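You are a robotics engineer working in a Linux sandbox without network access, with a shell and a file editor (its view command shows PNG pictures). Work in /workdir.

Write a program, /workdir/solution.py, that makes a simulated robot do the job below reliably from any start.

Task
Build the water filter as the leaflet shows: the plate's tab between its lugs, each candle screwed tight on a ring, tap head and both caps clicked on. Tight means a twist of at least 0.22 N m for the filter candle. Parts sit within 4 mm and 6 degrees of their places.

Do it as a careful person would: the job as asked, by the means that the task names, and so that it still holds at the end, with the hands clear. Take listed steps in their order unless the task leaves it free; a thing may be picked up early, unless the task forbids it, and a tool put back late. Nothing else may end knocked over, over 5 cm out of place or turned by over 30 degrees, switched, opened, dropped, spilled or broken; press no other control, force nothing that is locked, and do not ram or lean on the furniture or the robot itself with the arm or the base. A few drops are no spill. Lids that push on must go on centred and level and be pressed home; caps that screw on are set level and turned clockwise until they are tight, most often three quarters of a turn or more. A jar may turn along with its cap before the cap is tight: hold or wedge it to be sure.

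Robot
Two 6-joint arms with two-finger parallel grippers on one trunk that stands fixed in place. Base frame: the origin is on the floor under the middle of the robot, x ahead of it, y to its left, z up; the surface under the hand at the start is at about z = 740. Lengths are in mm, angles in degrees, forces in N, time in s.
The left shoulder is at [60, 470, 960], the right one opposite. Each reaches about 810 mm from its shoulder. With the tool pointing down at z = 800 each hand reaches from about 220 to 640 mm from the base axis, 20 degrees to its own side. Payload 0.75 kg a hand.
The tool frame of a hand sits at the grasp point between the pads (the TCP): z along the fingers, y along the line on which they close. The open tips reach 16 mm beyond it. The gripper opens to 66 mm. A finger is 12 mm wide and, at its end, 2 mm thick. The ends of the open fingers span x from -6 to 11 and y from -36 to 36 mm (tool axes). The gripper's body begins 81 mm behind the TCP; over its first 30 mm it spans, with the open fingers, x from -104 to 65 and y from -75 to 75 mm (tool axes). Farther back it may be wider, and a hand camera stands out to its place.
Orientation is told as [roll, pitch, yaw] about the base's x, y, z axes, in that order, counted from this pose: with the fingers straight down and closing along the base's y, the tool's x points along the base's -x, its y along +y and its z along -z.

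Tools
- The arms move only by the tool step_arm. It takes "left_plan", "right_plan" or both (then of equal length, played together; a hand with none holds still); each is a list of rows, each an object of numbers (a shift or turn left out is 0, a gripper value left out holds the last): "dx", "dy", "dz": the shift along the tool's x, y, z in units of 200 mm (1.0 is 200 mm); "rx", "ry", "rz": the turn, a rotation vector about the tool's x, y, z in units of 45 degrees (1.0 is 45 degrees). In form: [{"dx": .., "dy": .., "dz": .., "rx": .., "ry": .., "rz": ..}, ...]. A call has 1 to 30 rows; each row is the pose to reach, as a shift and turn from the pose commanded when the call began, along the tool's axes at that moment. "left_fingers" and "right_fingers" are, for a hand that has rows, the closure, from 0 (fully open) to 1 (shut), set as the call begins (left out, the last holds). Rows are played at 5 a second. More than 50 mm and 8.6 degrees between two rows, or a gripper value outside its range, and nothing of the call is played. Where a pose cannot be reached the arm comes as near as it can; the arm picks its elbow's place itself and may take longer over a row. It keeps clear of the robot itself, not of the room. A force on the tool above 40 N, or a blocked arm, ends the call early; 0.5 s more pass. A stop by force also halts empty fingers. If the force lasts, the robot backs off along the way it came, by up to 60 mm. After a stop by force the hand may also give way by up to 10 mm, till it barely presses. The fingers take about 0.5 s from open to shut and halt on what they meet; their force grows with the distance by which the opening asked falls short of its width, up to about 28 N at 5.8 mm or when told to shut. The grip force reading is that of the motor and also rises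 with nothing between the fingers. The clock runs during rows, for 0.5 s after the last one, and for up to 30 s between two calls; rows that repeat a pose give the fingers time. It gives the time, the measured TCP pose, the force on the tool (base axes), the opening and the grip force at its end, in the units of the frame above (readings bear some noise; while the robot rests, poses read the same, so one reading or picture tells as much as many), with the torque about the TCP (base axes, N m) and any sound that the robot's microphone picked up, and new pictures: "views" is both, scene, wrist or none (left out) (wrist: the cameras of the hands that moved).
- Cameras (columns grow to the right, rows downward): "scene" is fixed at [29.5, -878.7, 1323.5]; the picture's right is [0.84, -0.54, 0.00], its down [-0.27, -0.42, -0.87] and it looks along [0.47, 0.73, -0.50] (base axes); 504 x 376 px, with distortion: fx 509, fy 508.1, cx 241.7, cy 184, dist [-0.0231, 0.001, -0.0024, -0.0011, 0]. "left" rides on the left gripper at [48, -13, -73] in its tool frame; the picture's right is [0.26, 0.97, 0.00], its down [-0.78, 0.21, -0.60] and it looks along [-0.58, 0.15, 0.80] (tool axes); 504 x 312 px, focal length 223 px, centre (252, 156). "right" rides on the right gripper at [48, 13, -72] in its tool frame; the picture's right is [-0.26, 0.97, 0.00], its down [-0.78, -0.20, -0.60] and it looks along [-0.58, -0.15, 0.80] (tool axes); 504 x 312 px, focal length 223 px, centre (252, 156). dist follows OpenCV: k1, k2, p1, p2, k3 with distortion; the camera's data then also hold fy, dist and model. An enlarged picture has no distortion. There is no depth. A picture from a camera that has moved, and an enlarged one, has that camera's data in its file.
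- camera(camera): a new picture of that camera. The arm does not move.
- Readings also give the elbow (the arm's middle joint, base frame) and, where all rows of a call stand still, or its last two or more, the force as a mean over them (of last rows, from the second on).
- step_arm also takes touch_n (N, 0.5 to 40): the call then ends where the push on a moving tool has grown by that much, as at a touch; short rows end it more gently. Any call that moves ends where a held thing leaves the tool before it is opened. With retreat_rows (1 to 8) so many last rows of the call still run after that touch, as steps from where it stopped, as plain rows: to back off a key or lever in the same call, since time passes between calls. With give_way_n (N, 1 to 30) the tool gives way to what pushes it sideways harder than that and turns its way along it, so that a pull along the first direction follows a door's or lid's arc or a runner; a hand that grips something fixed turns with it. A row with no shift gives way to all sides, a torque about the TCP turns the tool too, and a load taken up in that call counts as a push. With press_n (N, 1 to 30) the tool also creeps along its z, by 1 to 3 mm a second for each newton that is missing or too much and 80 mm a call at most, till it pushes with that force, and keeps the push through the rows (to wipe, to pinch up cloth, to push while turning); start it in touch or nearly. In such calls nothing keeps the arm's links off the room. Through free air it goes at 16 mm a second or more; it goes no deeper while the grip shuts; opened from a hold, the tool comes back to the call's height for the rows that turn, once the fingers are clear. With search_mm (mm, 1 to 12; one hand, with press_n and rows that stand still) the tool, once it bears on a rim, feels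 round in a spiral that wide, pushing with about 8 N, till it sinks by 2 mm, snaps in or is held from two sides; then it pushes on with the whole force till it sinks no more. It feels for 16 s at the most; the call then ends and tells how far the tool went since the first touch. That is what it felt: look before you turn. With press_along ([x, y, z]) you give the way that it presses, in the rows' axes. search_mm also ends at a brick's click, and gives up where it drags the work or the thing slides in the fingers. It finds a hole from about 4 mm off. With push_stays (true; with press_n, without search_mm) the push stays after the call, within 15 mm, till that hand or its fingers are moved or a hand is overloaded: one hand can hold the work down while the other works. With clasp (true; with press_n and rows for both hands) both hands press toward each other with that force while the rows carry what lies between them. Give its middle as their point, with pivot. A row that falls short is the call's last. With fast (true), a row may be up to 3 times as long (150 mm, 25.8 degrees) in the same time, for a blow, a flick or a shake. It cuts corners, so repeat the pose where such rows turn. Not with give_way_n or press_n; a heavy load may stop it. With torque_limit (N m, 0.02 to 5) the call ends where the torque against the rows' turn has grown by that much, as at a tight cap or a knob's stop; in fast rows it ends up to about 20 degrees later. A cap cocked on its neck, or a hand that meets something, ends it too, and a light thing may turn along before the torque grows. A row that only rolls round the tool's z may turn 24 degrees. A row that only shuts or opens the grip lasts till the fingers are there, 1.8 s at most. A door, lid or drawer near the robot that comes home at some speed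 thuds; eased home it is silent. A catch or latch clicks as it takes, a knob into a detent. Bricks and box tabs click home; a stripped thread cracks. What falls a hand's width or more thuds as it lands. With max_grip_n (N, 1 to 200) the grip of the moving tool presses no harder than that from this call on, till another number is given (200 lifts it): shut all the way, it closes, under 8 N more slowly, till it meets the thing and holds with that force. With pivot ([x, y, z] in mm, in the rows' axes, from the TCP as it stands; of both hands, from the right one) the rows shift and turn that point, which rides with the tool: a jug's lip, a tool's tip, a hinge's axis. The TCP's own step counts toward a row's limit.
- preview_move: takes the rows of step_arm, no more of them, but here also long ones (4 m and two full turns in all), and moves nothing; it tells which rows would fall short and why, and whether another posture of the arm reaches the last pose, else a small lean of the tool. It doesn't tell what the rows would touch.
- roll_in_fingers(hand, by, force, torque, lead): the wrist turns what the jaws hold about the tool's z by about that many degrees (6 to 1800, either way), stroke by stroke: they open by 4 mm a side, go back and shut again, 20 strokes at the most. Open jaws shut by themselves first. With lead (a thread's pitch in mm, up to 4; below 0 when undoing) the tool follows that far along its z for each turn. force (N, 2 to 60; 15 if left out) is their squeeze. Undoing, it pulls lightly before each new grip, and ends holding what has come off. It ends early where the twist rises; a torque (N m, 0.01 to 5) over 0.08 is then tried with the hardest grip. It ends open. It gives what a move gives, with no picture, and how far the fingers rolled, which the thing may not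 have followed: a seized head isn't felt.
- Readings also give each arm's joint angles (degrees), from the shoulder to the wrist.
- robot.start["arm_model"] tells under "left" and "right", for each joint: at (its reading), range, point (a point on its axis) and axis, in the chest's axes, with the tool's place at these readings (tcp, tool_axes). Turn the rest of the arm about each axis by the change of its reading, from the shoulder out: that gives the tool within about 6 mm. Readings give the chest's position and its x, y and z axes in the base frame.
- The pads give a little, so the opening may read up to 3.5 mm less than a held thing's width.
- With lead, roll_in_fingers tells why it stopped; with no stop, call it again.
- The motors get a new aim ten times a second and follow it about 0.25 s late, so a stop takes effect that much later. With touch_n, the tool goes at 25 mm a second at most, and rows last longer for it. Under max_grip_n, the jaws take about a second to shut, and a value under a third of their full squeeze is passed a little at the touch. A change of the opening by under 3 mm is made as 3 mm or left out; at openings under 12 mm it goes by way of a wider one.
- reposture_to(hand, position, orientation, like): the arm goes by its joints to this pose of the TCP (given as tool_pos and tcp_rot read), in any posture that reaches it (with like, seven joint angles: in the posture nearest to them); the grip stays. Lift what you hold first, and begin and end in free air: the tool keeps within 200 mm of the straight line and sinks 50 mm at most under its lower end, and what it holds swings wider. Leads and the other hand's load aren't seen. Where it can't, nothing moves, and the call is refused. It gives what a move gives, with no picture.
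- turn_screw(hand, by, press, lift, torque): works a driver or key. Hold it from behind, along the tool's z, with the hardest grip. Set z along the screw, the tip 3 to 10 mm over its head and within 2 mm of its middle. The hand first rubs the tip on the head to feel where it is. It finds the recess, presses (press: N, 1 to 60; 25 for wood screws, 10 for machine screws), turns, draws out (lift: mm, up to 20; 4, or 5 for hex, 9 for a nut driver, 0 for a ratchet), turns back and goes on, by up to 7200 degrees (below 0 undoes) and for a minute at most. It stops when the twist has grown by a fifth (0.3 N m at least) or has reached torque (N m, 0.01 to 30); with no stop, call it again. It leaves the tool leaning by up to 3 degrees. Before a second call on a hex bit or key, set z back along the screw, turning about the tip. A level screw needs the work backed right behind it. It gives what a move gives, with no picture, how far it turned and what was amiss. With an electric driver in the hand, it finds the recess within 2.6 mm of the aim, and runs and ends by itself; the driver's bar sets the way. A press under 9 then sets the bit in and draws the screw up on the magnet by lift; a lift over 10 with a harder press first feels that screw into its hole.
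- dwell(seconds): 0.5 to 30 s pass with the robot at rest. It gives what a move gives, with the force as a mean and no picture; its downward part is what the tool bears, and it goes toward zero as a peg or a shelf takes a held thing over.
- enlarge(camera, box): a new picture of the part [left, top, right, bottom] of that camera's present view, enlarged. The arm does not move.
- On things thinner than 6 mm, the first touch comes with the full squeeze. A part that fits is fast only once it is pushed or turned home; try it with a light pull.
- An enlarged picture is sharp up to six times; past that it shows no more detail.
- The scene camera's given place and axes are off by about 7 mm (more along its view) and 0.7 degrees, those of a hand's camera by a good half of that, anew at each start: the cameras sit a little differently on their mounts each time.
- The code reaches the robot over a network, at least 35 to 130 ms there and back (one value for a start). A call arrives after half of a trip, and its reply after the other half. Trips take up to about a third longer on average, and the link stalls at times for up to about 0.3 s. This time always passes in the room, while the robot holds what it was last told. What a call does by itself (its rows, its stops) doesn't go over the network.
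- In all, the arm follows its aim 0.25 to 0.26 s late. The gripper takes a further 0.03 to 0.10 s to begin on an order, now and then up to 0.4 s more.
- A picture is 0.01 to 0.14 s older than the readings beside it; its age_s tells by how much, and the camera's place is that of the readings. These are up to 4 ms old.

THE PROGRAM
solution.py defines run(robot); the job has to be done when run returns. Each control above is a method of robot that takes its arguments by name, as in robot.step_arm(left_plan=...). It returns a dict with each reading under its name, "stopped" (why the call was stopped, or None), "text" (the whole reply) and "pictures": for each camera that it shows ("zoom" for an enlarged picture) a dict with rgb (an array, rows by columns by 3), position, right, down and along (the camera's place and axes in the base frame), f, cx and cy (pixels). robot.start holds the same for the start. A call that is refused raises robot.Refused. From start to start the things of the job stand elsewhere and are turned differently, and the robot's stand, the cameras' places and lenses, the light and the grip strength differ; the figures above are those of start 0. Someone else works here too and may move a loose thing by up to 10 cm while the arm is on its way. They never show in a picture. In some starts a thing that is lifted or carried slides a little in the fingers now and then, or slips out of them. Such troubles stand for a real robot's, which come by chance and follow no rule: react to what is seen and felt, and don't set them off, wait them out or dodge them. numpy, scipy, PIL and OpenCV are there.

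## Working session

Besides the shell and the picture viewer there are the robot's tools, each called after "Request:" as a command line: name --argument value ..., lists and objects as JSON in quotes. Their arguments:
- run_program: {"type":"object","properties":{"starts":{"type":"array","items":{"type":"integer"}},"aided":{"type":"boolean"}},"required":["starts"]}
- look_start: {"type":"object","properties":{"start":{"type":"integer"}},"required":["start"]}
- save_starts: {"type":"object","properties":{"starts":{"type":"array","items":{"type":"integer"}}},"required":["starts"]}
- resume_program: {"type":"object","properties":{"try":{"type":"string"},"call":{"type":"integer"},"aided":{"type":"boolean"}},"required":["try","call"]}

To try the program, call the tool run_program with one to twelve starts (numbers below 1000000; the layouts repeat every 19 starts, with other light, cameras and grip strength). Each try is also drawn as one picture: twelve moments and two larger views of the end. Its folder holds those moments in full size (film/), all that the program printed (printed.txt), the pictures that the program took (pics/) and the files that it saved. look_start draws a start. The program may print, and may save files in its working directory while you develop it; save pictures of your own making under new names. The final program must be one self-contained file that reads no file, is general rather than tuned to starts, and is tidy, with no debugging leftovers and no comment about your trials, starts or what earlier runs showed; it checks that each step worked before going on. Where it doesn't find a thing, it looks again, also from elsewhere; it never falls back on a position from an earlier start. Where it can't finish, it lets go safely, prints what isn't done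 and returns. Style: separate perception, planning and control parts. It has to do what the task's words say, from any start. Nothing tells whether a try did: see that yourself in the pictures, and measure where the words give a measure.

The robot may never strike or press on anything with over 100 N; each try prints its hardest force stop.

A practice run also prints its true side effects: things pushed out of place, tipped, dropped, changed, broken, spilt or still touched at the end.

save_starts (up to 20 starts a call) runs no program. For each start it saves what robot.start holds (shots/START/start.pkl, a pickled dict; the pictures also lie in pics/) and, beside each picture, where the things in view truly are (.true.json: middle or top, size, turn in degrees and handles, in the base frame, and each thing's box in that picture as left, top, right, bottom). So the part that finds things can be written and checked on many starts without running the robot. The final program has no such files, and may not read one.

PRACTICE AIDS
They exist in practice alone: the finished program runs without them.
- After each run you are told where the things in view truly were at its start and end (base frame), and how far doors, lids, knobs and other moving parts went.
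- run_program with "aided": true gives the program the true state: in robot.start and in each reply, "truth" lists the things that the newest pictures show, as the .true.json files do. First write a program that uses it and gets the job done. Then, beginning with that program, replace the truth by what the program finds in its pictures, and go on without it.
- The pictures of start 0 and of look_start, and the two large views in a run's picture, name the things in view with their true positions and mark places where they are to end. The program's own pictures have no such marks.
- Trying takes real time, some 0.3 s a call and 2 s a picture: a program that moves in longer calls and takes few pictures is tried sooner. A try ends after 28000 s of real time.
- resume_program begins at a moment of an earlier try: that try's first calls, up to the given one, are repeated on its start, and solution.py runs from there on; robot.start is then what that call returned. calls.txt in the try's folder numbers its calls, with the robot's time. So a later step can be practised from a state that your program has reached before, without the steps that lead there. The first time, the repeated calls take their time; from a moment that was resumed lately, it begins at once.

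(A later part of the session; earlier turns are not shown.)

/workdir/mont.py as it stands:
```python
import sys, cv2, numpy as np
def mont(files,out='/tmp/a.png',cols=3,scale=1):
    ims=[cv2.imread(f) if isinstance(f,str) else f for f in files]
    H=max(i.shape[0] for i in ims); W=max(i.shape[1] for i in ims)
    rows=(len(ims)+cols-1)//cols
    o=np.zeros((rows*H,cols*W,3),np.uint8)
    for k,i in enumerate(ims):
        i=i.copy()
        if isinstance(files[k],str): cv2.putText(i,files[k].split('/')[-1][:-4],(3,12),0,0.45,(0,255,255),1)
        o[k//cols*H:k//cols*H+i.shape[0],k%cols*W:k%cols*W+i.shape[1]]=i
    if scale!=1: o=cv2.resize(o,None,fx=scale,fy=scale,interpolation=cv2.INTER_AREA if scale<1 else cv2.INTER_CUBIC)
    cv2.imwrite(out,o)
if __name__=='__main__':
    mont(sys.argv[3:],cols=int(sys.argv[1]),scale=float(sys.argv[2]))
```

```bash
cd /workdir && cat src2/plan.py
```

```text
from room import *

# =============================================================================
# Planning: grasps, seats and places to set things down
# =============================================================================

FINGERTIP, PAD_MIDDLE, WALL_THICKNESS = 16.4, 3.0, 3.4
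HAND_ROOM = Shape([("", (0, 0), [(0, 0), (110, 0), (110, 1), (0, 1)])])
LEAST_ELBOWS = 42.0, 34.0  # as a rule and in need: a straight arm reads its own friction as a large force


class Grasp:
    """A tool pose in a part's frame. Grasps of one family differ only by a turn about the part's axis."""

    def __init__(self, family, T, width, penalty=0.0):
        self.family, self.pose, self.width, self.penalty = family, T, width, penalty
        self.tilt = angle_between(axis_of(T), -UP)
        self.opening = min(max(width + 18.0, 36.0), FULL_OPENING)
        self.on_wall = width == WALL_THICKNESS

    def drawn_back(self, tool):
        """The tool pose from which the fingers come: straight over a wall, or else back along the fingers."""
        return shifted(tool, axis_of(tool @ inverse(self.pose)) * 60.0 if self.on_wall else -axis_of(tool) * 50.0)


def tool_at(point, depth, azimuth, tilt, across=PAD_MIDDLE):
    """The tool pose that has a point between its pads, at some depth behind the fingertips."""
    R = tool_axes(azimuth, tilt)
    return pose(point - R @ [across, 0.0, FINGERTIP - depth], R)


def top_grasps(lowest, depth, width, most=55, across=PAD_MIDDLE, penalty=0.0):
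    """Grasps across a round part from above, with the fingertips down to the given height on it."""
    tilts = [tilt for tilt in range(-55, 56, 5) if abs(tilt) <= most and (tilt % 10 == 0 or abs(tilt) > 30)]
    heights = {tilt: lowest + depth * bearing(tilt)[0] + 5.0 * abs(bearing(tilt)[1]) for tilt in tilts}
    return [Grasp(("top", lowest, tilt), tool_at(UP * heights[tilt], depth, azimuth, tilt, across), width, penalty)
            for tilt in tilts for azimuth in range(0, 360, 15)]


def body_grasps(height, depth, width, tilts=(20, 35, 45, 55, 70, 90, 110, 135, 150), penalty=0.0):
    """Grasps across a round part at a slant, to turn it over."""
    return [Grasp(("body", height, side * tilt), tool_at(UP * height, depth, azimuth, side * tilt), width, penalty)
            for tilt in tilts for side in (-1, 1) for azimuth in range(0, 360, 15)]


def wall_grasps(radius, top, depth, tilts, skip=0, penalty=0.0):
    """Grasps on the wall of an open vessel that lean along the rim; the pads lie along the chord that they cover."""
    grasps = []
    for tilt, side in itertools.product(tilts, (-1, 1)):
        height, chord = top - depth / 2 * bearing(tilt)[0], side * (90.0 - 7.0 * min(tilt / 52.0, 1.0) ** 3)
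        for angle in range(skip, 361 - max(skip, 1), 10):
            tool = tool_at(bearing(angle) * radius + UP * height, depth / 2, angle + chord, tilt)
            grasps.append(Grasp(("wall", side, tilt), tool, WALL_THICKNESS, penalty))
    return grasps


WALL_TILTS = (-30, -15, 0, 15, 25, 35, 45)
GRASPS = {
    "tank": (wall_grasps(79.8, 185.0, 44.0, WALL_TILTS, 40) + wall_grasps(79.8, 185.0, 28.0, [52], 40, penalty=6.0)
             + wall_grasps(79.8, 185.0, 23.0, [58], 40, penalty=12.0)),
    "barrel": wall_grasps(80.0, 135.0, 26.0, [*WALL_TILTS, 52]),
    "plate": top_grasps(27.0, 16.0, 13.4),
    "lid": top_grasps(15.0, 7.0, 55.6),
    "ring": top_grasps(-1.5, 3.8, 34.0, most=40) + top_grasps(0.3, 2.0, 34.0, most=30, penalty=3.0),
    "candle": (top_grasps(62.0, 18.0, 47.8, most=0, across=0.0) + body_grasps(62.0, 16.0, 47.8)
               + body_grasps(32.0, 13.0, 47.8, (135, 144), 10.0) + body_grasps(78.0, 13.0, 47.8, (36, 45), 10.0)),
    "strainer": top_grasps(35.5, 3.5, 47.0) + body_grasps(26.0, 12.0, 56.4),
    "dust cap": top_grasps(2.5, 5.0, 56.0) + body_grasps(8.0, 5.0, 56.0),
    "tap head": top_grasps(13.5, 5.0, 29.4) + body_grasps(18.0, 6.0, 29.4),
    "vent cap": top_grasps(2.5, 6.0, 22.0) + body_grasps(8.0, 6.0, 22.0),
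}


def reach_cost(room, arm, part, T, grasp, rise=40.0, elbow=LEAST_ELBOWS[0], deck=0.0):
    """How awkward it is to hold the part at pose T with this grasp, and to come and go; None if it can't be done."""
    tool = T @ grasp.pose
    tilt = angle_between(axis_of(tool), -UP)
    if tilt > (60.0 if part.kind == "tank" else 57.0) or abs(tool[2, 1]) > 0.45:
        return None
    postures = [posture(arm, X) for X in (tool, shifted(tool, UP * rise), grasp.drawn_back(tool))]
    if any(q is None or q[2] < elbow - 6.0 for q in postures):
        return None
    if postures[0][2] < elbow or np.ptp(postures, axis=0).max() > 60.0:
        return None
    obstacles, fingers = room.obstacles([part]), 2 * len(FINGER_BALLS)
    points, radii = arm_balls(arm, postures[0], grasp.opening)
    above = points[:, 2] - radii - room.ground(points)
    if min(above[:fingers].min(), (points[:fingers, 2] - radii[:fingers]).min() - deck) < -1.2:
        return None
    points[:fingers, 2] += 6.0
    gap = min(above[fingers:].min() - 3.0, gap_to(obstacles, points, radii, 18.0))
    if gap > 2.5:
        gap = min(gap, gap_to([(part.shape, T)], points[fingers:], radii[fingers:], 18.0),
                  gap_to(obstacles, *arm_balls(arm, postures[2], grasp.opening), 18.0))
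    if gap <= 2.5:
        return None
    bent, (twist, bend, roll) = min(q[2] for q in postures), postures[0][3:]
    at_elbow = 0.25 * max(0.0, 70.0 - bent) + 0.6 * max(0.0, 48.0 - bent)
    at_wrist = 0.03 * abs(twist) + 0.3 * max(0.0, 30.0 - bend) + 0.015 * abs(roll) + 0.1 * max(0.0, abs(roll) - 130.0)
    return grasp.penalty + 18.0 - gap + 0.12 * tilt + 12.0 * abs(tool[2, 1]) + at_elbow + at_wrist


def ways_to_take(room, arm, part, T, grasps=None, **limits):
    """The grasps that work on the part at pose T, with their costs, best first."""
    deck = room.support(place_of(T))
    deck *= deck > BOARD_TOP
    costs = [(reach_cost(room, arm, part, T, grasp, deck=deck, **limits), grasp)
             for grasp in grasps or GRASPS[part.kind]]
    return sorted([way for way in costs if way[0] is not None], key=lambda way: way[0])


class Goal:
    """Where a part is to go: a pose, or any turn of it about its own axis."""

    def __init__(self, T, any_turn, rise=40.0, most_tilt=180.0):
        self.pose, self.any_turn, self.rise, self.most_tilt = T, any_turn, rise, most_tilt
        self.known = {}

    def way(self, room, arm, part, grasp):
        """The cost and the tool pose of the best way to get there with this grasp, or None."""
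        key = arm.side, grasp.family if self.any_turn else grasp
            poses = [self.pose @ pose(R=rot_z(a)) for a in (range(0, 360, 15) if self.any_turn else [0])]
            ways = [(reach_cost(room, arm, part, T, grasp, self.rise), T @ grasp.pose)
                    for T in poses if grasp.tilt <= self.most_tilt]
            self.known[key] = min([way for way in ways if way[0] is not None], key=lambda way: way[0], default=None)


def way_as_held(room, arm, goal):
    """The way to a goal for a part as it lies in the hand; the fingers may touch down a little before it does."""
    grasp = Grasp(None, inverse(arm.in_hand), arm.grasp.width)
    for height in (0.0, 3.0, 6.0):
        raised = Goal(shifted(goal.pose, UP * height), goal.any_turn, goal.rise, goal.most_tilt + 6.0)
        way = raised.way(room, arm, arm.held, grasp)
        if way is not None:
            return way
    return None


class Transfer:
    """One arm takes a part with a grasp and brings it to a goal, where the tool has the given pose."""

    def __init__(self, cost, arm, grasp, goal, tool):
        self.cost, self.arm, self.grasp, self.goal, self.tool = cost, arm, grasp, goal, tool


def best_transfer(room, arm, part, ways, goal):
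    best = None
    for cost, grasp in ways:
        if best is not None and cost >= best.cost:
            break
        way = goal.way(room, arm, part, grasp)
        if way is not None and (best is None or cost + way[0] < best.cost):
            best = Transfer(cost + way[0], arm, grasp, goal, way[1])
    return best


def is_tall(shape):
    return shape.hull[:, 2].max() > 80.0


def crowding(room, part):
    """The loose parts that stand near enough to a part to keep a hand from it, the tall and the near ones first."""
    def gap(other):
        return norm((other.centre - part.centre)[:2]) - other.shape.rings[:, 2].max() - 50.0 * is_tall(other.shape)

    loose = [other for other in room.parts if other is not part and other not in room.stack()]
    return sorted((other for other in loose if gap(other) < 50.0), key=gap)


def free_spots(room, part, lean=0.0):
    """Level places on the board and on the table beside it where the part fits, each with its gap to other things."""
    radius = part.shape.size + 10.0 if 45.0 < lean < 135.0 else part.shape.rings[:, 2].max()
    x, y = np.meshgrid(np.arange(-270.0, 151.0, 10.0), np.arange(-1000.0, 401.0, 10.0))
    x, y = x.ravel(), y.ravel()
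    foot = min(radius, 25.0) + 8.0
    to_edges = np.sort(BOARD_HALF - np.abs(np.c_[x, y]))
    on_board = (to_edges[:, 0] > foot) & (to_edges[:, 1] > radius)
    beside = (y < -BOARD_HALF[1] - radius - 15.0) & (y > TABLE_SEAM + foot + 15.0) & (x > TABLE_FRONT + 20.0 + radius)
    beside |= (y < TABLE_SEAM - foot - 15.0) & (x > -280.0 + radius)
    spots = apply(room.board, np.c_[x, y, np.where(on_board, 0.0, TABLE_TOP - BOARD_TOP)][on_board | beside])
    gaps = np.full(len(spots), 60.0)
    strays, low = room.strays(), [other.shape for other in room.parts if not other.seat and not is_tall(other.shape)]
    for k, (shape, T) in enumerate([*strays, *room.things([part]), *room.reserved]):
        outline = outline_of(shape, T)
        offsets = spots[:, None, :2] - outline
        sides = np.roll(outline, -1, axis=0) - outline
        inside = (sides[:, 0] * offsets[..., 1] - sides[:, 1] * offsets[..., 0] > 0.0).all(1)
        crowds = shape is SHAPES["tank"] or is_tall(part.shape) and shape in low
        elbow_room = 25.0 * crowds + 100.0 * (k < len(strays))
        gaps = np.minimum(gaps, np.linalg.norm(offsets, axis=2).min(1) * ~inside - radius - elbow_room)
    return spots[gaps > 7.0], gaps[gaps > 7.0]


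def spread_out(spots, costs, apart, count):
    """The cheapest spots that lie some way apart."""
    chosen = []
    for k in np.argsort(costs):
        if len(chosen) < count and all(norm(spots[k] - spots[j]) >= apart for j in chosen):
            chosen.append(k)
    return chosen


def span(arm, points):
    return np.linalg.norm((points - arm.linkage.shoulder)[..., :2], axis=-1)


def fits_at(room, part, T, gap=6.0):
    skin = apply(T, part.shape.skin)
    return gap_to(room.obstacles([part]), skin, np.zeros(len(skin))) > gap


def seat_goal(room, seat):
    most_tilt = 7.0 if seat.screws else 21.0 if seat.clicks or seat.kind == "barrel" else 41.0
    return Goal(room.seat_pose(seat), seat.kind not in KEYED, seat.rise, most_tilt)


def grasp_in_seat(room, arm, part, seat):
    """The best grasp with which to press or screw a part that has entered its seat."""
    most_tilt = seat_goal(room, seat).most_tilt
    ways = ways_to_take(room, arm, part, part.pose, [grasp for grasp in GRASPS[part.kind] if grasp.tilt <= most_tilt])
    if not ways:
        raise Setback(f"the {part.kind} cannot be taken where it sits")
    return ways[0][1]


def resting_goals(room, arm, builder, part, lean, count):
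    """Goals for a part at this lean, where the arm can leave it and the builder can take it."""
    spots, gaps = free_spots(room, part, lean)
    costs = np.maximum(span(builder, spots), 450.0) + 1.5 * np.maximum(span(arm, spots) - 580.0, 0.0) - 1.5 * gaps
    costs += 0.1 * np.linalg.norm(spots - part.centre, axis=1) + 2.0 * np.maximum(300.0 - span(builder, spots), 0.0)
    for k in spread_out(spots, costs, 70.0 if lean else 35.0, count):
        for yaw in range(0, 360, 30) if lean or part.kind in KEYED else [0]:
            T = rest_pose(part.shape, spots[k], lean, yaw)
            if fits_at(room, part, T):
                yield Goal(T, part.kind not in KEYED)


def dark_goals(room, arm, part):
    """Goals on the board with as much bare board round them as there is."""
    spots, gaps = free_spots(room, part)
    insets = (BOARD_HALF - np.abs(room.on_board(spots)[:, :2])).min(1)
    costs = np.maximum(span(arm, spots), 450.0) - 2.0 * np.minimum(insets, 130.0) - 2.0 * gaps
    return [Goal(rest_pose(part.shape, spots[k]), True) for k in spread_out(spots, costs, 50.0, 5) if insets[k] > 0.0]


def next_transfer(room, arms, builder, part, goal):
    """The transfer that brings a part to its goal, or else to a rest from which the way there is shorter; or None.

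    With no goal, the part is to stand upright at a rest where the builder can take it with ease.
    """
    near = [arm for arm in arms if span(arm, part.centre) < 900.0]
    for elbow in LEAST_ELBOWS:
        ways = {arm: ways_to_take(room, arm, part, part.pose, elbow=elbow) for arm in near}
        if any(ways.values()):
            break
    direct = goal and best_transfer(room, builder, part, ways.get(builder, []), goal)
    if direct is not None and direct.cost < 30.0:
        return direct
    best = (np.inf, None) if direct is None else (direct.cost - 12.0, direct)
    for lean in sorted((0.0, *OTHER_RESTS.get(part.kind, ()))):
        if best[1] is not None and lean or lean > part.lean + 15.0:
            break
        for arm in [arm for arm in ways if ways[arm]]:
            for rest in resting_goals(room, arm, builder, part, lean, 3 if lean else 6):
                first = best_transfer(room, arm, part, ways[arm], rest)
                if first is not None and first.cost < best[0]:
                    onward = onward_cost(room, builder, part, rest.pose, goal)
                    best = min(best, (first.cost + onward, first), key=lambda option: option[0])
    return best[1]


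def onward_cost(room, builder, part, T, goal):
    """The cost of the builder's next transfer from pose T, or a high one that grows with what is left to do."""
    lean = angle_between(axis_of(T), UP)
    ways = ways_to_take(room, builder, part, T)
    if lean < 1.0 and goal is None and ways:
        return ways[0][0]
    if lean < 1.0 and goal is not None:
        onward = best_transfer(room, builder, part, ways, goal)
        if onward is not None:
            return onward.cost
    costs = [cost for cost, grasp in ways if grasp.tilt < 56.0]
    return 100.0 + lean + min(costs, default=50.0 + span(builder, place_of(T)) / 5.0)
```

```bash
cd /workdir && for r in 054 057 061 063 069; do for d in runs/${r}_*; do grep -H "left the tool\|not between the fingers\|askew\|has slid" $d/printed.txt 2>/dev/null | cut -c1-150; done; done | sed 's/the held thing left.*/LEFT/' ; grep -H "While" runs/066_*/printed.txt | cut -c1-150; cat src2/devlog.py | head -130
```

```text
runs/054_start57/printed.txt:While placing the tank: the right arm stopped: stopped in row 8 (right hand): LEFT
runs/057_start60/printed.txt:While placing the tank: the right arm stopped: stopped in row 8 (right hand): LEFT
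runs/057_start65/printed.txt:While fitting the vent cap: the vent cap is not between the fingers.
runs/057_start67/printed.txt:While placing the tank: the right arm stopped: stopped in row 8 (right hand): LEFT
runs/061_start77/printed.txt:While fitting the strainer: the strainer is askew between the fingers.
runs/061_start78/printed.txt:While fitting the candle: the right arm stopped: stopped in row 8 (right hand): LEFT
runs/063_start90/printed.txt:While fitting the plate: the right arm stopped: stopped in row 6 (right hand): LEFT
runs/063_start91/printed.txt:While fitting the candle: the right arm stopped: stopped in row 8 (right hand): LEFT
runs/063_start91/printed.txt:While fitting the strainer: the left arm stopped: stopped in row 9 (left hand): LEFT
runs/063_start95/printed.txt:While placing the tank: the right arm stopped: stopped in row 8 (right hand): LEFT
runs/069_start121/printed.txt:While fitting the candle: the right arm stopped: stopped in row 7 (right hand): LEFT
runs/069_start128/printed.txt:While fitting the candle: the right arm stopped: stopped in row 8 (right hand): LEFT
runs/069_start128/printed.txt:While fitting the candle: the right arm stopped: stopped in row 7 (right hand): LEFT
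runs/066_start102/printed.txt:While placing the tank: the tank is not where it was.
runs/066_start104/printed.txt:While fitting the strainer: the strainer is not where it was.
runs/066_start105/printed.txt:While calibrating the right arm: the tank has not kept still in the pictures.
runs/066_start105/printed.txt:While placing the tank: the tank is stuck.
runs/066_start105/printed.txt:While placing the tank: the tank has moved.
runs/066_start105/printed.txt:While fitting the strainer: the strainer is not between the fingers.
runs/066_start106/printed.txt:While placing the tank: the right arm stopped: stopped in row 8 (right hand): the held thing left the tool; the commande
runs/066_start106/printed.txt:While placing the tank: the tank is not where it was.
runs/066_start106/printed.txt:While fitting the strainer: the left arm stopped: stopped in row 8 (left hand): the held thing left the tool; the comman
runs/066_start108/printed.txt:While fitting the strainer: the right arm stopped: stopped in row 7 (right hand): the held thing left the tool; the comm
runs/066_start109/printed.txt:While placing the tank: the tank is not where it was.
runs/066_start109/printed.txt:While fitting the strainer: the right arm stopped: stopped in row 8 (right hand): the held thing left the tool; the comm
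runs/066_start110/printed.txt:While fitting the tap head: the tap head is not where it was.
"""Development only: logging patches and the checkpoint runner."""
from job import *
from dev import *
import watch, work, harness, glob, contextlib, traceback, os, sys
N=[0]; PICS=[True]
KIND={id(v):k for k,v in SHAPES.items()}
_best=watch.best_fit
def logged(shape,guesses,view,slack,spread,pivot=None,reach=0.0):
    t=time.process_time(); f=_best(shape,guesses,view,slack,spread,pivot,reach); N[0]+=1; kind=KIND.get(id(shape),'whole')
    if PICS[0]: cv2.imwrite(f'm{N[0]:03d}{kind[:4].strip()}.jpg',draw(view,[(shape,f.pose)]))
    print(f'  m{N[0]} {"hand " if pivot is not None else ""}{kind} {f.score:.2f}/{f.share:.2f} d',difference(f.pose,guesses[0]),'%.1fs'%(time.process_time()-t))
    return f
watch.best_fit=logged
_glide=Arm.glide
def glide(self,T,step=25.,**o):
    h=self.tool[2,3]; _glide(self,T,step,**o); d=difference(self.tool,T)
    if abs(T[2,3]-h)<9 and ('push' in o or self.force[2]>9): print('    g z %.1f miss'%self.tool[2,3],d,'F',self.force,('push %.0f'%norm(o['push'])) if 'push' in o else '')
Arm.glide=glide
_roll=Arm.roll
def roll(self,a,*r,**o):
    r=_roll(self,a,*r,**o); print('     roll %.0f -> %.1f M %.2f z %.1f'%(a,self.joints[5],self.moment[2],self.tool[2,3]),self.force,r or ''); return r
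Arm.roll=roll
def trace(cls,name,fmt=None,after=None):
    old=getattr(cls,name)
    def new(*a,**k):
        t=time.process_time()
        if fmt: print(' >',name,fmt(*a,**k))
        r=old(*a,**k)
        if after: print(' <',name,after(r,*a,**k),'%.0fs'%(time.process_time()-t))
        return r
    setattr(cls,name,new)
import job as J
trace(Job,'identify',None,lambda r,s,p,g:(p.kind,r,len(g),show(g[0]),show(p.pose)))
trace(Job,'review',lambda s,p:(p.kind,show(p.pose)))
trace(Job,'take_hold',lambda s,a,p,g:(a.side,p.kind,g.family,show(p.pose),'call',a.robot.n),lambda r,s,a,p,g:('open',a.opening))
trace(Job,'set_down',lambda s,a,g:(a.side,show(g.pose)))
trace(Job,'lower',None,lambda r,*a,**k:'%.1f'%r)
trace(Job,'press',None,lambda r,s,a,x:(r,a.sounds))
trace(Arm,'feel_empty_grip',None,lambda r,a:a.empty_opening)
import find
trace(watch,'tab_score',None,lambda r,*a:'%.2f'%r)
trace(Job,'put_away',lambda s,a:a.side); trace(Job,'let_down',lambda s,a:a.side)
trace(J,'next_transfer',None,lambda r,room,arms,b,p,g:r and (r.arm.side,'%.1f'%r.cost,r.grasp.family,r.goal is g))
trace(Lane,'next_drag',None,lambda r,*a:(r[0].side,r[1].family,len(r[2]),show(r[2][-1])))
_heave=Job.heave
def heave(s,arm,poses):
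    _heave(s,arm,poses); want=poses[-1]@inverse(arm.grasp.pose); tr=''
    if 'truth' in arm.robot.start:
        tr=[t for t in arm.robot.camera(camera=arm.side)['truth'] if t['name']=='filter tank']
        tr=tr and (difference(true_pose(tr[0]),arm.tool@inverse(arm.grasp.pose))[[0,1,2,5]],tr[0]['tilt'])
    print('    heave miss',difference(arm.tool,poses[-1]),'F',arm.force,'el %.0f open %.1f'%(arm.joints[2],arm.opening),'true slip',tr)
Job.heave=heave
trace(J,'sits_well',None,lambda r,room,p,seat,fast:('SEATED',p.kind,r,fast,show(inverse(room.seat_pose(seat))@p.pose)))
_hook=Job.hook_in
def hook(s,arm,seat,home):
    def tr(tag):
        T=arm.robot.camera(camera=arm.side).get('truth',[]); b=[t for t in T if t['name']=='filter barrel']; c=[t['centre'] for t in T if t['name']=='filter candle']
        if b and len(c)==3:
            near=unit((place_of(arm.tool)-place_of(arm.tool@arm.in_hand))*[1,1,0]); d=np.array(b[0]['centre'])-np.mean(c,0)
            e=apply(arm.tool@arm.in_hand,SHAPES['barrel'].centre)-place_of(s.room.seat_pose(seat))
            print('    hook',tag,'true near %.1f side %.1f z %.1f tilt'%(d@near,d@np.cross(UP,near),d[2]-11),b[0]['tilt'],'believed %.1f %.1f %.1f'%(e@near,e@np.cross(UP,near),e[2]-68),arm.force)
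    tr('before'); _hook(s,arm,seat,home); tr('after')
Job.hook_in=hook
_free=Job.free_hands
def free(s):
    harness.dump(s,'fail_%d.pkl'%s.right.robot.n); _free(s)
Job.free_hands=free
_sweep=Job.sweep
def sweep(s,*a,**k):
    v=_sweep(s,*a,**k)
    if s.room.board is None: pickle.dump(([dict(rgb=x.rgb,f=x.f,cx=x.cx,cy=x.cy,pose=x.pose,hidden=x.hidden) for x in v],s.room.the('tank').pose,s.right.robot.start.get('truth')),open('views.pkl','wb'))
    return v
Job.sweep=sweep
def compare(job,truth):
    for t in truth:
        k=NAMES.get(t['name'])
        if k is None: continue
        if k=='board':
            if job.room.board is not None: print('   board',show(job.room.board),show(true_pose(t)))
            continue
        c=np.array(t['centre']); mid=lambda p:apply(p.pose,p.shape.hull)
        p=min(job.room.of_kind(k),key=lambda p:norm(p.centre-c)); box=(mid(p).min(0)+mid(p).max(0))/2
        d=(place_of(p.pose)-place_of(true_pose(t))) if t['tilt']<1 else box-c
        print('   %-9s'%k,'LOST' if p.lost else '',d,'lean %.1f true %.1f'%(p.lean,t['tilt']),'yaw err %.1f'%wrap(yaw_of(p.pose)-t['yaw']+90) if k in KEYED else '')
def offsets(job):
    T=job.right.robot.camera(camera='scene').get('truth',[])
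    T={(t['name'],tuple(t['centre'])):t for t in T}.values()
    tank=[true_pose(t) for t in T if t['name']=='filter tank']
    if not tank: return
    out=[]
    for t in T:
        k=NAMES.get(t['name'])
        if k in ('plate','barrel','lid','strainer','candle') and t['centre'][2]>900:
            X=inverse(tank[0])@true_pose(t); d=X[:2,3]
            if k=='candle': d=min((d-s[:2] for s in STUDS),key=norm)
            out.append('%s(%.1f %.1f%s)'%(k[:4],*d,' y%.0f'%yaw_of(X) if k=='plate' else ''))
    B=inverse(job.room.the('tank').pose)@job.room.the('plate').pose
    print('OFFS',*out,'| believed plate (%.1f %.1f y%.1f)'%(*B[:2,3],yaw_of(B)))
_cp=Job.centre_plate
def cp(s,arm,centred):
    print('   before centring',difference(arm.tool,centred)[:3]); offsets(s); _cp(s,arm,centred); print('   after',difference(arm.tool,centred)[:3]); offsets(s)
Job.centre_plate=cp
_cot=Job.centre_on_tank
def cot(s,arm,seat):
    if seat.kind=='dust cap':
        B=[inverse(s.room.the('tank').pose)@X for X in (s.room.the('lid').pose,s.room.the('strainer').pose,arm.tool@arm.in_hand)]
        print('COT believed lid/strainer/cap',*['(%.1f %.1f)'%tuple(X[:2,3]) for X in B]); offsets(s)
    _cot(s,arm,seat)
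    if seat.kind=='dust cap': print('COT after','(%.1f %.1f)'%tuple((inverse(s.room.the('tank').pose)@arm.tool@arm.in_hand)[:2,3])); offsets(s)
Job.centre_on_tank=cot
def runner(robot,resume=None,last=99):
    robot=harness.Counting(robot); first=0
    with open('log.txt','w',buffering=1) as f, contextlib.redirect_stdout(f):
        try:
            if resume:
                start=os.getcwd().split('_')[-1]
                d='/workdir/runs/%s_%s/'%(resume[0],start)
                ck=d+resume[1]+'.pkl' if isinstance(resume[1],str) else glob.glob(d+'ck%02d_*.pkl'%resume[1])[0]
                job=harness.load(ck,robot); robot.n=int(ck[:-4].split('_')[-1])
                first=max(int(c[-30:].split('ck')[1][:2]) for c in glob.glob(d+'ck*.pkl') if int(c[:-4].split('_')[-1])<=robot.n) if isinstance(resume[1],str) else resume[1]
            else: job=Job(robot)
            steps=job.steps()
            if resume and isinstance(resume[1],str):
                once=[1]; st=steps[first][1]
                def again():
                    if once: raise Setback('resumed%d'%once.pop())
                    st()
                steps[first]=steps[first][0],again
            for k in range(first,len(steps)+1):
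                harness.dump(job,f'ck{k:02d}_{robot.n}.pkl'); print('== step',k,steps[k][0] if k<len(steps) else '','call',robot.n,'t',time.process_time()//1)
```

```bash
cd /workdir && cat src2/arm.py
```

```text
from kin import *
from calib import *

# =============================================================================
# Control: one arm
# =============================================================================

FULL_OPENING = 66.0
JOINT_STIFFNESS = vec(2.0, 2.8, 5.0, 1.0, 1.0, 0.3)  # N m per degree

# How far (degrees) a command has to lead each joint against friction and the arm's weight, when the joint
# rises and when it falls: a share for each of the arm's three levers, and a constant.
LAGS = np.array([
    [[0, 0, 0, 0.2], [-1.77, -0.66, -0.66, 0.33], [-0.38, -2.34, 0, 0.63],
     [0, 0, 0, 0.15], [0, 0, -1.1, 0.3], [0, 0, 0, 0.2]],
    [[0, 0, 0, -0.15], [-5.25, -2.79, -2.95, -0.61], [-0.27, -3.76, 0, 0.07],
     [0, 0, 0, -0.13], [0, 0, -1.1, -0.25], [0, 0, 0, -0.15]]])


def angles_to_axes(angles):
    return Rotation.from_euler("xyz", angles, degrees=True).as_matrix() @ FINGERS_DOWN


def axes_to_angles(R):
    return Rotation.from_matrix(R @ FINGERS_DOWN).as_euler("xyz", degrees=True)


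def row_for(step):
    values = np.r_[step[:3, 3] / 200.0, rot_log(step[:3, :3]) / 45.0]
    return dict(zip(("dx", "dy", "dz", "rx", "ry", "rz"), values.tolist()))


class Arm:
    """One arm with its gripper and camera. Its tool pose is the true one, as far as the calibration knows it."""

    def __init__(self, robot, side):
        self.robot, self.side = robot, side
        model, chest = robot.start["arm_model"][side], np.array(robot.start["chest position"])
        self.as_read, self.linkage = Linkage(model, chest), Linkage(model, chest)
        self.held, self.in_hand, self.grasp, self.empty_opening = None, None, None, 0.0
        self.trim, self.bare_trim, self.sounds = np.zeros((2, 6)), np.zeros((2, 6)), []
        self._note(robot.start)
        self._lose_aim()
        self.lens = View(robot.start["pictures"][side])
        self.given_mount = self.lens.pose = inverse(self.read) @ self.lens.pose
        self.finger_fit = sight_fingers(self.lens, self.opening)
        self.correct(np.zeros(len(ERROR_SPREAD)))

    def correct(self, errors):
        self.errors, self.linkage.offsets = errors, errors[:6]
        self.linkage.base = pose(self.linkage.shoulder + errors[6:9], rot([*errors[9:11], 0.0]))
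        self.mount = self.given_mount @ pose(errors[11:14], rot(errors[14:]))

    @property
    def tool(self):
        return self.linkage.forward(self.joints)

    @property
    def clicked(self):
        return any("snap" in sound or "click" in sound for sound in self.sounds)

    def _note(self, reply):
        self.joints = np.array(reply[self.side + "_joint angles"])[JOINTS]
        self._note_pose(pose(reply[self.side + "_tool_pos"], angles_to_axes(reply[self.side + "_tcp_rot"])))
        self.opening = reply[self.side + "_grip_width"]
        self.force = np.array(reply[self.side + "_contact_force"])
        self.moment = np.array(reply[self.side + "_moment"])
        self.sounds += [line for line in reply.get("text", "").splitlines() if line.startswith("heard")]
        return reply

    def _note_pose(self, read):
        """Takes the joints from the pose as read, which has finer digits than they have."""
        solved = self.as_read.inverse(read)
        self.read = read
        if solved is not None and np.abs(solved - self.joints).max() < 20.0:
            self.joints = solved

    def _lose_aim(self):
        self.aim, self.aim_known = self.read, False

    def lags(self, q):
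        """How far each joint's command has to lead the joint, when it rises and when it falls."""
        return LAGS @ np.r_[self.linkage.levers(q), 1.0] + self.trim

    def lead_for(self, q, force):
        """How far the joints' commands have to lead for the TCP to exert a force."""
        return np.degrees(self.linkage.jacobian(q)[:3].T @ force) / 1000.0 / JOINT_STIFFNESS

    def fix_aim(self):
        """Gives the arm an absolute command, so that the relative rows start from a known pose. Needs free air."""
        if not self.aim_known:
            aim = self.as_read.forward(self.joints + self.lags(self.joints).mean(0))
            try:
                self._note(self.robot.reposture_to(hand=self.side, position=place_of(aim).tolist(),
                                                   orientation=axes_to_angles(aim[:3, :3]).tolist()))
                self.aim, self.aim_known = aim, True
            except self.robot.Refused:
                pass

    def play(self, commands, **options):
        """Plays joint commands as rows; returns why they were stopped, if they were."""
        poses = [self.aim]
        for command in commands:
            poses += between(poses[-1], self.as_read.forward(command), 48.0, 8.3)
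        return self._play_poses(poses, options)

    def roll(self, angle, step=8.3, **options):
        """Turns the tool about its own axis and leaves the rest of the command as it is."""
        count = int(abs(angle) / step) + 1
        return self._play_poses([self.aim @ pose(R=rot_z(a)) for a in np.linspace(0.0, angle, count + 1)], options)

    def _play_poses(self, poses, options):
        for first in range(1, len(poses), 30):
            rows = [row_for(inverse(self.aim) @ T) for T in poses[first:first + 30]]
            reply = self._note(self.robot.step_arm(**{self.side + "_plan": rows}, **options))
            self.aim = poses[first + len(rows) - 1]
            if reply["stopped"] or "reach" in reply["text"]:
                self._lose_aim()
                return reply["stopped"] or "out of reach"
        return None

    def follow(self, path, learn=False, push=None, **options):
        """Goes along a joint path, with each command led by what friction, weight and a push will take from it."""
        at, way, commands = self.joints, np.zeros(6), []
        for q in path:
            moving = np.abs(q - at) > 0.05
            way = np.where(moving, np.sign(q - at), way)
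            rising, falling = self.lags(q)
            lead = (rising + falling + way * (rising - falling)) / 2
            if push is not None:
                lead += self.lead_for(q, push)
            if not commands and len(path) > 1:
                commands.append(at + lead)
            at = np.where(moving, q, at)
            commands.append(at + lead)
        stopped = self.play(commands + commands[-1:], **options)
        if stopped:
            raise Setback(f"the {self.side} arm stopped: {stopped}")
        if learn:
            miss = np.clip(at - self.joints, -0.8, 0.8) * np.abs(way)
            self.trim += 0.3 * miss * np.where([way > 0, way < 0], 1.0, 0.5)

    def line(self, T, step=25.0):
        """The joint path of a straight line to a pose."""
        path = [self.linkage.inverse(X) for X in between(self.tool, T, step, 6.0)]
        if any(q is None for q in path):
            raise Setback(f"a pose is beyond the {self.side} arm's reach")
        return path

    def glide(self, T, step=25.0, **options):
        self.follow(self.line(T, step), **options)

    def settle(self, T, within=0.6, tries=5):
        """Corrects the pose in free air till it is close enough; its height may be less exact."""
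        for _ in range(tries):
            miss = difference(T, self.tool)
            if norm(miss[:3] * [1.0, 1.0, 0.4]) < within and norm(miss[3:]) < within:
                break
            self.glide(T, learn=True)

    def _work_fingers(self, closure, force):
        still = {self.side + "_plan": [{"dx": 0.0}] * 2, self.side + "_fingers": float(closure)}
        if self._note(self.robot.step_arm(**still, max_grip_n=force))["stopped"]:
            self._lose_aim()

    def open(self, width=FULL_OPENING):
        if abs(self.opening - width) > 3.0:
            self._work_fingers(1.0 - min(width, FULL_OPENING) / FULL_OPENING, 200)

    def shut(self, force=200):
        self._work_fingers(1.0, force)

    def feel_empty_grip(self):
        self.shut()
        self.empty_opening = self.opening

    def take(self, part, grasp):
        self.held, self.grasp, self.in_hand = part, grasp, inverse(self.tool) @ part.pose
        self.bare_trim = self.trim.copy()
        self.sounds.clear()

    def release(self):
        """Takes all push off the held part and opens the fingers."""
        self.held, self.trim = None, self.bare_trim
        if self.aim_known:
            self.play([self.joints + self.lags(self.joints).mean(0)] * 2)
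        self.open(self.grasp.opening)

    def photograph(self, points=None, margin=0.0):
        """A view from the hand's camera with the fingers masked, enlarged to some points and a margin round them."""
        self.lens.pose = self.tool @ self.mount
        box = None if points is None else self.lens.box_round(points, margin)
        if box is None:
            view = View(self.robot.camera(camera=self.side)["pictures"][self.side])
        else:
            view = View(self.robot.enlarge(camera=self.side, box=box.tolist())["pictures"]["zoom"])
        self._note_pose(view.pose @ inverse(self.given_mount))
        return self.placed(view, self.tool)

    def placed(self, view, tool):
        """The view as the camera has it at this tool pose."""
        view.pose, view.hidden = tool @ self.mount, np.zeros_like(view.hidden)
        for piece in Fingers(self.opening).pieces():
            view.hide(apply(tool, piece), 0.8)
        return view
```

```bash
cd /workdir && ls runs/070_start132/film; awk '$2>1780 && $2<2250' runs/070_start132/calls.txt | awk '{print $1,$2,$4}' | tr '\n' ';' | cut -c1-5000; ls runs/070_start132/pics | grep png | sort -n | tail -230 | tr '\n' ' '
```

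```text
00_0s.png
01_84s.png
02_149s.png
03_319s.png
04_641s.png
05_889s.png
06_1227s.png
07_1511s.png
08_2069s.png
09_2842s.png
10_3158s.png
11_3516s.png
1036 1784.6 step_arm;1037 1784.6 enlarge;1038 1786.7 step_arm;1039 1787.6 step_arm;1040 1788.6 step_arm;1041 1789.5 step_arm;1042 1790.5 step_arm;1043 1791.5 step_arm;1044 1792.4 step_arm;1045 1793.4 step_arm;1046 1794.3 step_arm;1047 1795.5 step_arm;1048 1797.5 step_arm;1049 1799.3 step_arm;1050 1799.3 enlarge;1051 1799.8 camera;1052 1805.5 step_arm;1053 1809.5 step_arm;1054 1809.5 enlarge;1055 1810.8 step_arm;1056 1811.8 step_arm;1057 1811.9 enlarge;1058 1814.6 step_arm;1059 1816.2 step_arm;1060 1818.7 step_arm;1061 1820.0 step_arm;1062 1821.8 step_arm;1063 1822.6 reposture_to;1064 1824.5 step_arm;1065 1824.5 camera;1066 1826.3 step_arm;1067 1826.4 camera;1068 1828.2 step_arm;1069 1828.2 camera;1070 1831.2 step_arm;1071 1834.8 step_arm;1072 1834.9 camera;1073 1844.5 step_arm;1074 1844.6 enlarge;1075 1850.5 step_arm;1076 1850.5 enlarge;1077 1854.3 step_arm;1078 1854.3 enlarge;1079 1854.8 camera;1080 1860.0 step_arm;1081 1864.0 step_arm;1082 1864.0 enlarge;1083 1865.4 step_arm;1084 1866.4 step_arm;1085 1866.5 enlarge;1086 1869.1 step_arm;1087 1870.1 step_arm;1088 1871.1 step_arm;1089 1872.8 step_arm;1090 1873.8 step_arm;1091 1874.9 step_arm;1092 1876.9 step_arm;1093 1878.7 step_arm;1094 1878.7 enlarge;1095 1879.1 camera;1096 1882.6 step_arm;1097 1882.6 enlarge;1098 1883.9 step_arm;1099 1884.8 step_arm;1100 1885.8 step_arm;1101 1885.9 enlarge;1102 1888.6 step_arm;1103 1889.5 step_arm;1104 1890.7 step_arm;1105 1892.9 step_arm;1106 1892.9 enlarge;1107 1896.0 step_arm;1108 1897.6 step_arm;1109 1899.5 step_arm;1110 1900.3 reposture_to;1111 1903.1 step_arm;1112 1903.2 camera;1113 1905.2 step_arm;1114 1905.2 camera;1115 1907.0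 step_arm;1116 1907.1 camera;1117 1910.1 step_arm;1118 1913.5 step_arm;1119 1913.6 camera;1120 1923.6 step_arm;1121 1923.8 enlarge;1122 1931.6 step_arm;1123 1931.7 enlarge;1124 1936.9 step_arm;1125 1937.0 enlarge;1126 1943.1 step_arm;1127 1943.2 enlarge;1128 1950.6 step_arm;1129 1950.7 enlarge;1130 1956.2 step_arm;1131 1956.3 enlarge;1132 1962.8 step_arm;1133 1966.8 step_arm;1134 1966.8 enlarge;1135 1974.7 step_arm;1136 1974.8 enlarge;1137 1980.7 step_arm;1138 1980.7 enlarge;1139 2012.9 step_arm;1140 2012.9 enlarge;1141 2020.6 step_arm;1142 2020.6 enlarge;1143 2025.9 step_arm;1144 2026.0 enlarge;1145 2032.1 step_arm;1146 2038.3 step_arm;1147 2038.4 enlarge;1148 2046.2 step_arm;1149 2046.3 enlarge;1150 2051.6 step_arm;1151 2051.6 enlarge;1152 2056.7 step_arm;1153 2056.7 enlarge;1154 2063.9 step_arm;1155 2064.0 enlarge;1156 2069.3 step_arm;1157 2069.4 enlarge;1158 2074.2 step_arm;1159 2074.3 camera;1160 2076.1 step_arm;1161 2076.2 camera;1162 2078.8 step_arm;1163 2078.8 camera;1164 2081.2 step_arm;1165 2081.3 camera;1166 2083.7 step_arm;1167 2083.7 camera;1168 2086.9 step_arm;1169 2087.0 camera;1170 2089.0 step_arm;1171 2089.0 camera;1172 2092.0 step_arm;1173 2092.1 camera;1174 2094.5 step_arm;1175 2094.6 camera;1176 2097.2 step_arm;1177 2097.2 camera;1178 2099.6 step_arm;1179 2099.7 camera;1180 2102.7 step_arm;1181 2102.7 camera;1182 2106.3 step_arm;1183 2112.8 step_arm;1184 2112.9 camera;1185 2114.9 step_arm;1186 2115.0 camera;1187 2118.8 step_arm;1188 2118.8 camera;1189 2122.3 step_arm;1190 2122.3 camera;1191 2125.7 step_arm;1192 2125.7 camera;1193 2127.4 step_arm;1194 2127.4 camera;1195 2131.1 step_arm;1196 2131.1 camera;1197 2134.9 step_arm;1198 2134.9 camera;1199 2137.8 step_arm;1200 2137.8 camera;1201 2140.4 step_arm;1202 2140.4 camera;1203 2142.8 step_arm;1204 2142.9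 camera;1205 2146.1 step_arm;1206 2146.2 camera;1207 2148.0 step_arm;1208 2148.0 camera;1209 2149.8 step_arm;1210 2149.9 camera;1211 2152.5 step_arm;1212 2152.5 camera;1213 2187.1 step_arm;1214 2187.1 enlarge;1215 2194.5 step_arm;1216 2194.5 enlarge;1217 2198.7 step_arm;1218 2198.7 enlarge;1219 2205.0 step_arm;1220 2205.0 enlarge;1221 2212.8 step_arm;1222 2212.9 enlarge;1223 2218.0 step_arm;1224 2218.1 enlarge;1225 2223.2 step_arm;1226 2223.3 enlarge;1227 2231.2 step_arm;1228 2231.2 enlarge;1229 2236.6 step_arm;1230 2236.6 enlarge;1231 2240.8 step_arm;1232 2240.8 camera;1233 2242.8 step_arm;1234 2242.9 camera;1235 2245.3 step_arm;1236 2245.3 camera;1237 2247.9 step_arm;1238 2248.0 camera;
1303_right.png 1305_right.png 1307_zoom.png 1309_zoom.png 1311_zoom.png 1313_zoom.png 1315_zoom.png 1317_zoom.png 1319_zoom.png 1321_zoom.png 1324_zoom.png 1326_zoom.png 1328_zoom.png 1330_zoom.png 1332_zoom.png 1334_zoom.png 1336_zoom.png 1338_zoom.png 1340_zoom.png 1342_zoom.png 1345_right.png 1347_right.png 1349_right.png 1351_right.png 1353_right.png 1355_right.png 1357_right.png 1359_right.png 1361_right.png 1363_right.png 1365_right.png 1367_right.png 1369_right.png 1372_right.png 1374_right.png 1377_left.png 1379_left.png 1381_left.png 1383_left.png 1385_left.png 1387_left.png 1389_left.png 1391_left.png 1393_left.png 1395_left.png 1397_left.png 1399_left.png 1402_zoom.png 1404_zoom.png 1406_zoom.png 1408_zoom.png 1410_zoom.png 1412_zoom.png 1414_zoom.png 1416_zoom.png 1418_zoom.png 1420_right.png 1423_right.png 1425_right.png 1427_right.png 1429_zoom.png 1431_zoom.png 1433_zoom.png 1435_zoom.png 1437_zoom.png 1439_zoom.png 1441_zoom.png 1443_zoom.png 1445_zoom.png 1447_zoom.png 1449_zoom.png 1451_zoom.png 1453_zoom.png 1455_zoom.png 1457_zoom.png 1459_zoom.png 1461_zoom.png 1464_zoom.png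 1467_right.png 1469_right.png 1471_right.png 1473_right.png 1475_right.png 1477_right.png 1479_right.png 1481_right.png 1483_right.png 1485_right.png 1487_right.png 1489_right.png 1491_right.png 1493_right.png 1495_right.png 1498_left.png 1500_left.png 1502_left.png 1504_left.png 1506_left.png 1508_left.png 1510_left.png 1512_left.png 1514_left.png 1516_left.png 1518_left.png 1520_left.png 1523_zoom.png 1525_zoom.png 1527_zoom.png 1529_zoom.png 1532_zoom.png 1534_zoom.png 1536_zoom.png 1538_zoom.png 1540_zoom.png 1542_right.png 1544_right.png 1546_right.png 1548_right.png 1550_zoom.png 1552_zoom.png 1554_zoom.png 1556_zoom.png 1559_zoom.png 1561_zoom.png 1563_zoom.png 1565_zoom.png 1567_zoom.png 1569_zoom.png 1571_zoom.png 1573_zoom.png 1575_zoom.png 1578_zoom.png 1580_zoom.png 1582_zoom.png 1584_zoom.png 1586_zoom.png 1588_right.png 1590_right.png 1592_right.png 1594_right.png 1596_right.png 1598_right.png 1600_right.png 1602_right.png 1604_right.png 1606_right.png 1608_right.png 1610_right.png 1612_right.png 1614_right.png 1616_right.png 1619_left.png 1621_left.png 1623_left.png 1625_left.png 1627_left.png 1629_left.png 1631_left.png 1633_left.png 1635_left.png 1637_left.png 1639_left.png 1641_left.png 1644_zoom.png 1646_zoom.png 1649_zoom.png 1651_zoom.png 1653_zoom.png 1655_zoom.png 1657_zoom.png 1659_zoom.png 1661_zoom.png 1663_right.png 1665_right.png 1667_right.png 1669_right.png 1671_zoom.png 1673_zoom.png 1675_zoom.png 1677_zoom.png 1679_zoom.png 1681_zoom.png 1683_zoom.png 1685_zoom.png 1687_zoom.png 1689_zoom.png 1691_zoom.png 1693_zoom.png 1695_zoom.png 1697_zoom.png 1699_zoom.png 1702_zoom.png 1704_zoom.png 1706_zoom.png 1708_right.png 1710_right.png 1712_right.png 1714_right.png 1716_right.png 1718_right.png 1720_right.png 1722_right.png 1724_right.png 1726_right.png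 1728_right.png 1730_right.png 1732_right.png 1734_right.png 1736_right.png 1739_left.png 1741_left.png 1743_left.png 1745_left.png 1747_left.png 1749_left.png 1751_left.png 1753_left.png 1755_left.png 1757_left.png 1759_left.png 1761_left.png 1764_zoom.png 1766_zoom.png 1768_zoom.png 1770_zoom.png 1772_zoom.png 1774_zoom.png 1776_zoom.png 1779_zoom.png 1781_zoom.png 
```

```bash
cd /workdir && P=runs/070_start132/pics; ls $P | grep png | sort -n | awk -F_ '$1>1060 && $1<1235' | tr '\n' ' '; python3 mont.py 6 0.5 $(ls $P | grep png | sort -n | awk -F_ -v p=$P '$1>1085 && $1<1200 {print p"/"$0}')
```

```text
1082_zoom.png 1084_zoom.png 1087_zoom.png 1088_left.png 1091_zoom.png 1092_zoom.png 1098_zoom.png 1100_zoom.png 1113_zoom.png 1114_left.png 1117_zoom.png 1120_zoom.png 1128_right.png 1130_right.png 1132_right.png 1135_left.png 1137_zoom.png 1139_zoom.png 1141_zoom.png 1142_left.png 1146_zoom.png 1149_zoom.png 1158_zoom.png 1159_right.png 1161_zoom.png 1165_zoom.png 1170_zoom.png 1176_right.png 1178_right.png 1180_right.png 1183_left.png 1185_zoom.png 1187_zoom.png 1189_zoom.png 1191_zoom.png 1193_zoom.png 1195_zoom.png 1199_zoom.png 1201_zoom.png 1203_zoom.png 1205_zoom.png 1207_zoom.png 1209_zoom.png 1212_zoom.png 1214_zoom.png 1216_zoom.png 1218_zoom.png 1220_zoom.png 1223_zoom.png 1225_left.png 1227_left.png 1229_left.png 1231_left.png 1233_left.png 
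```

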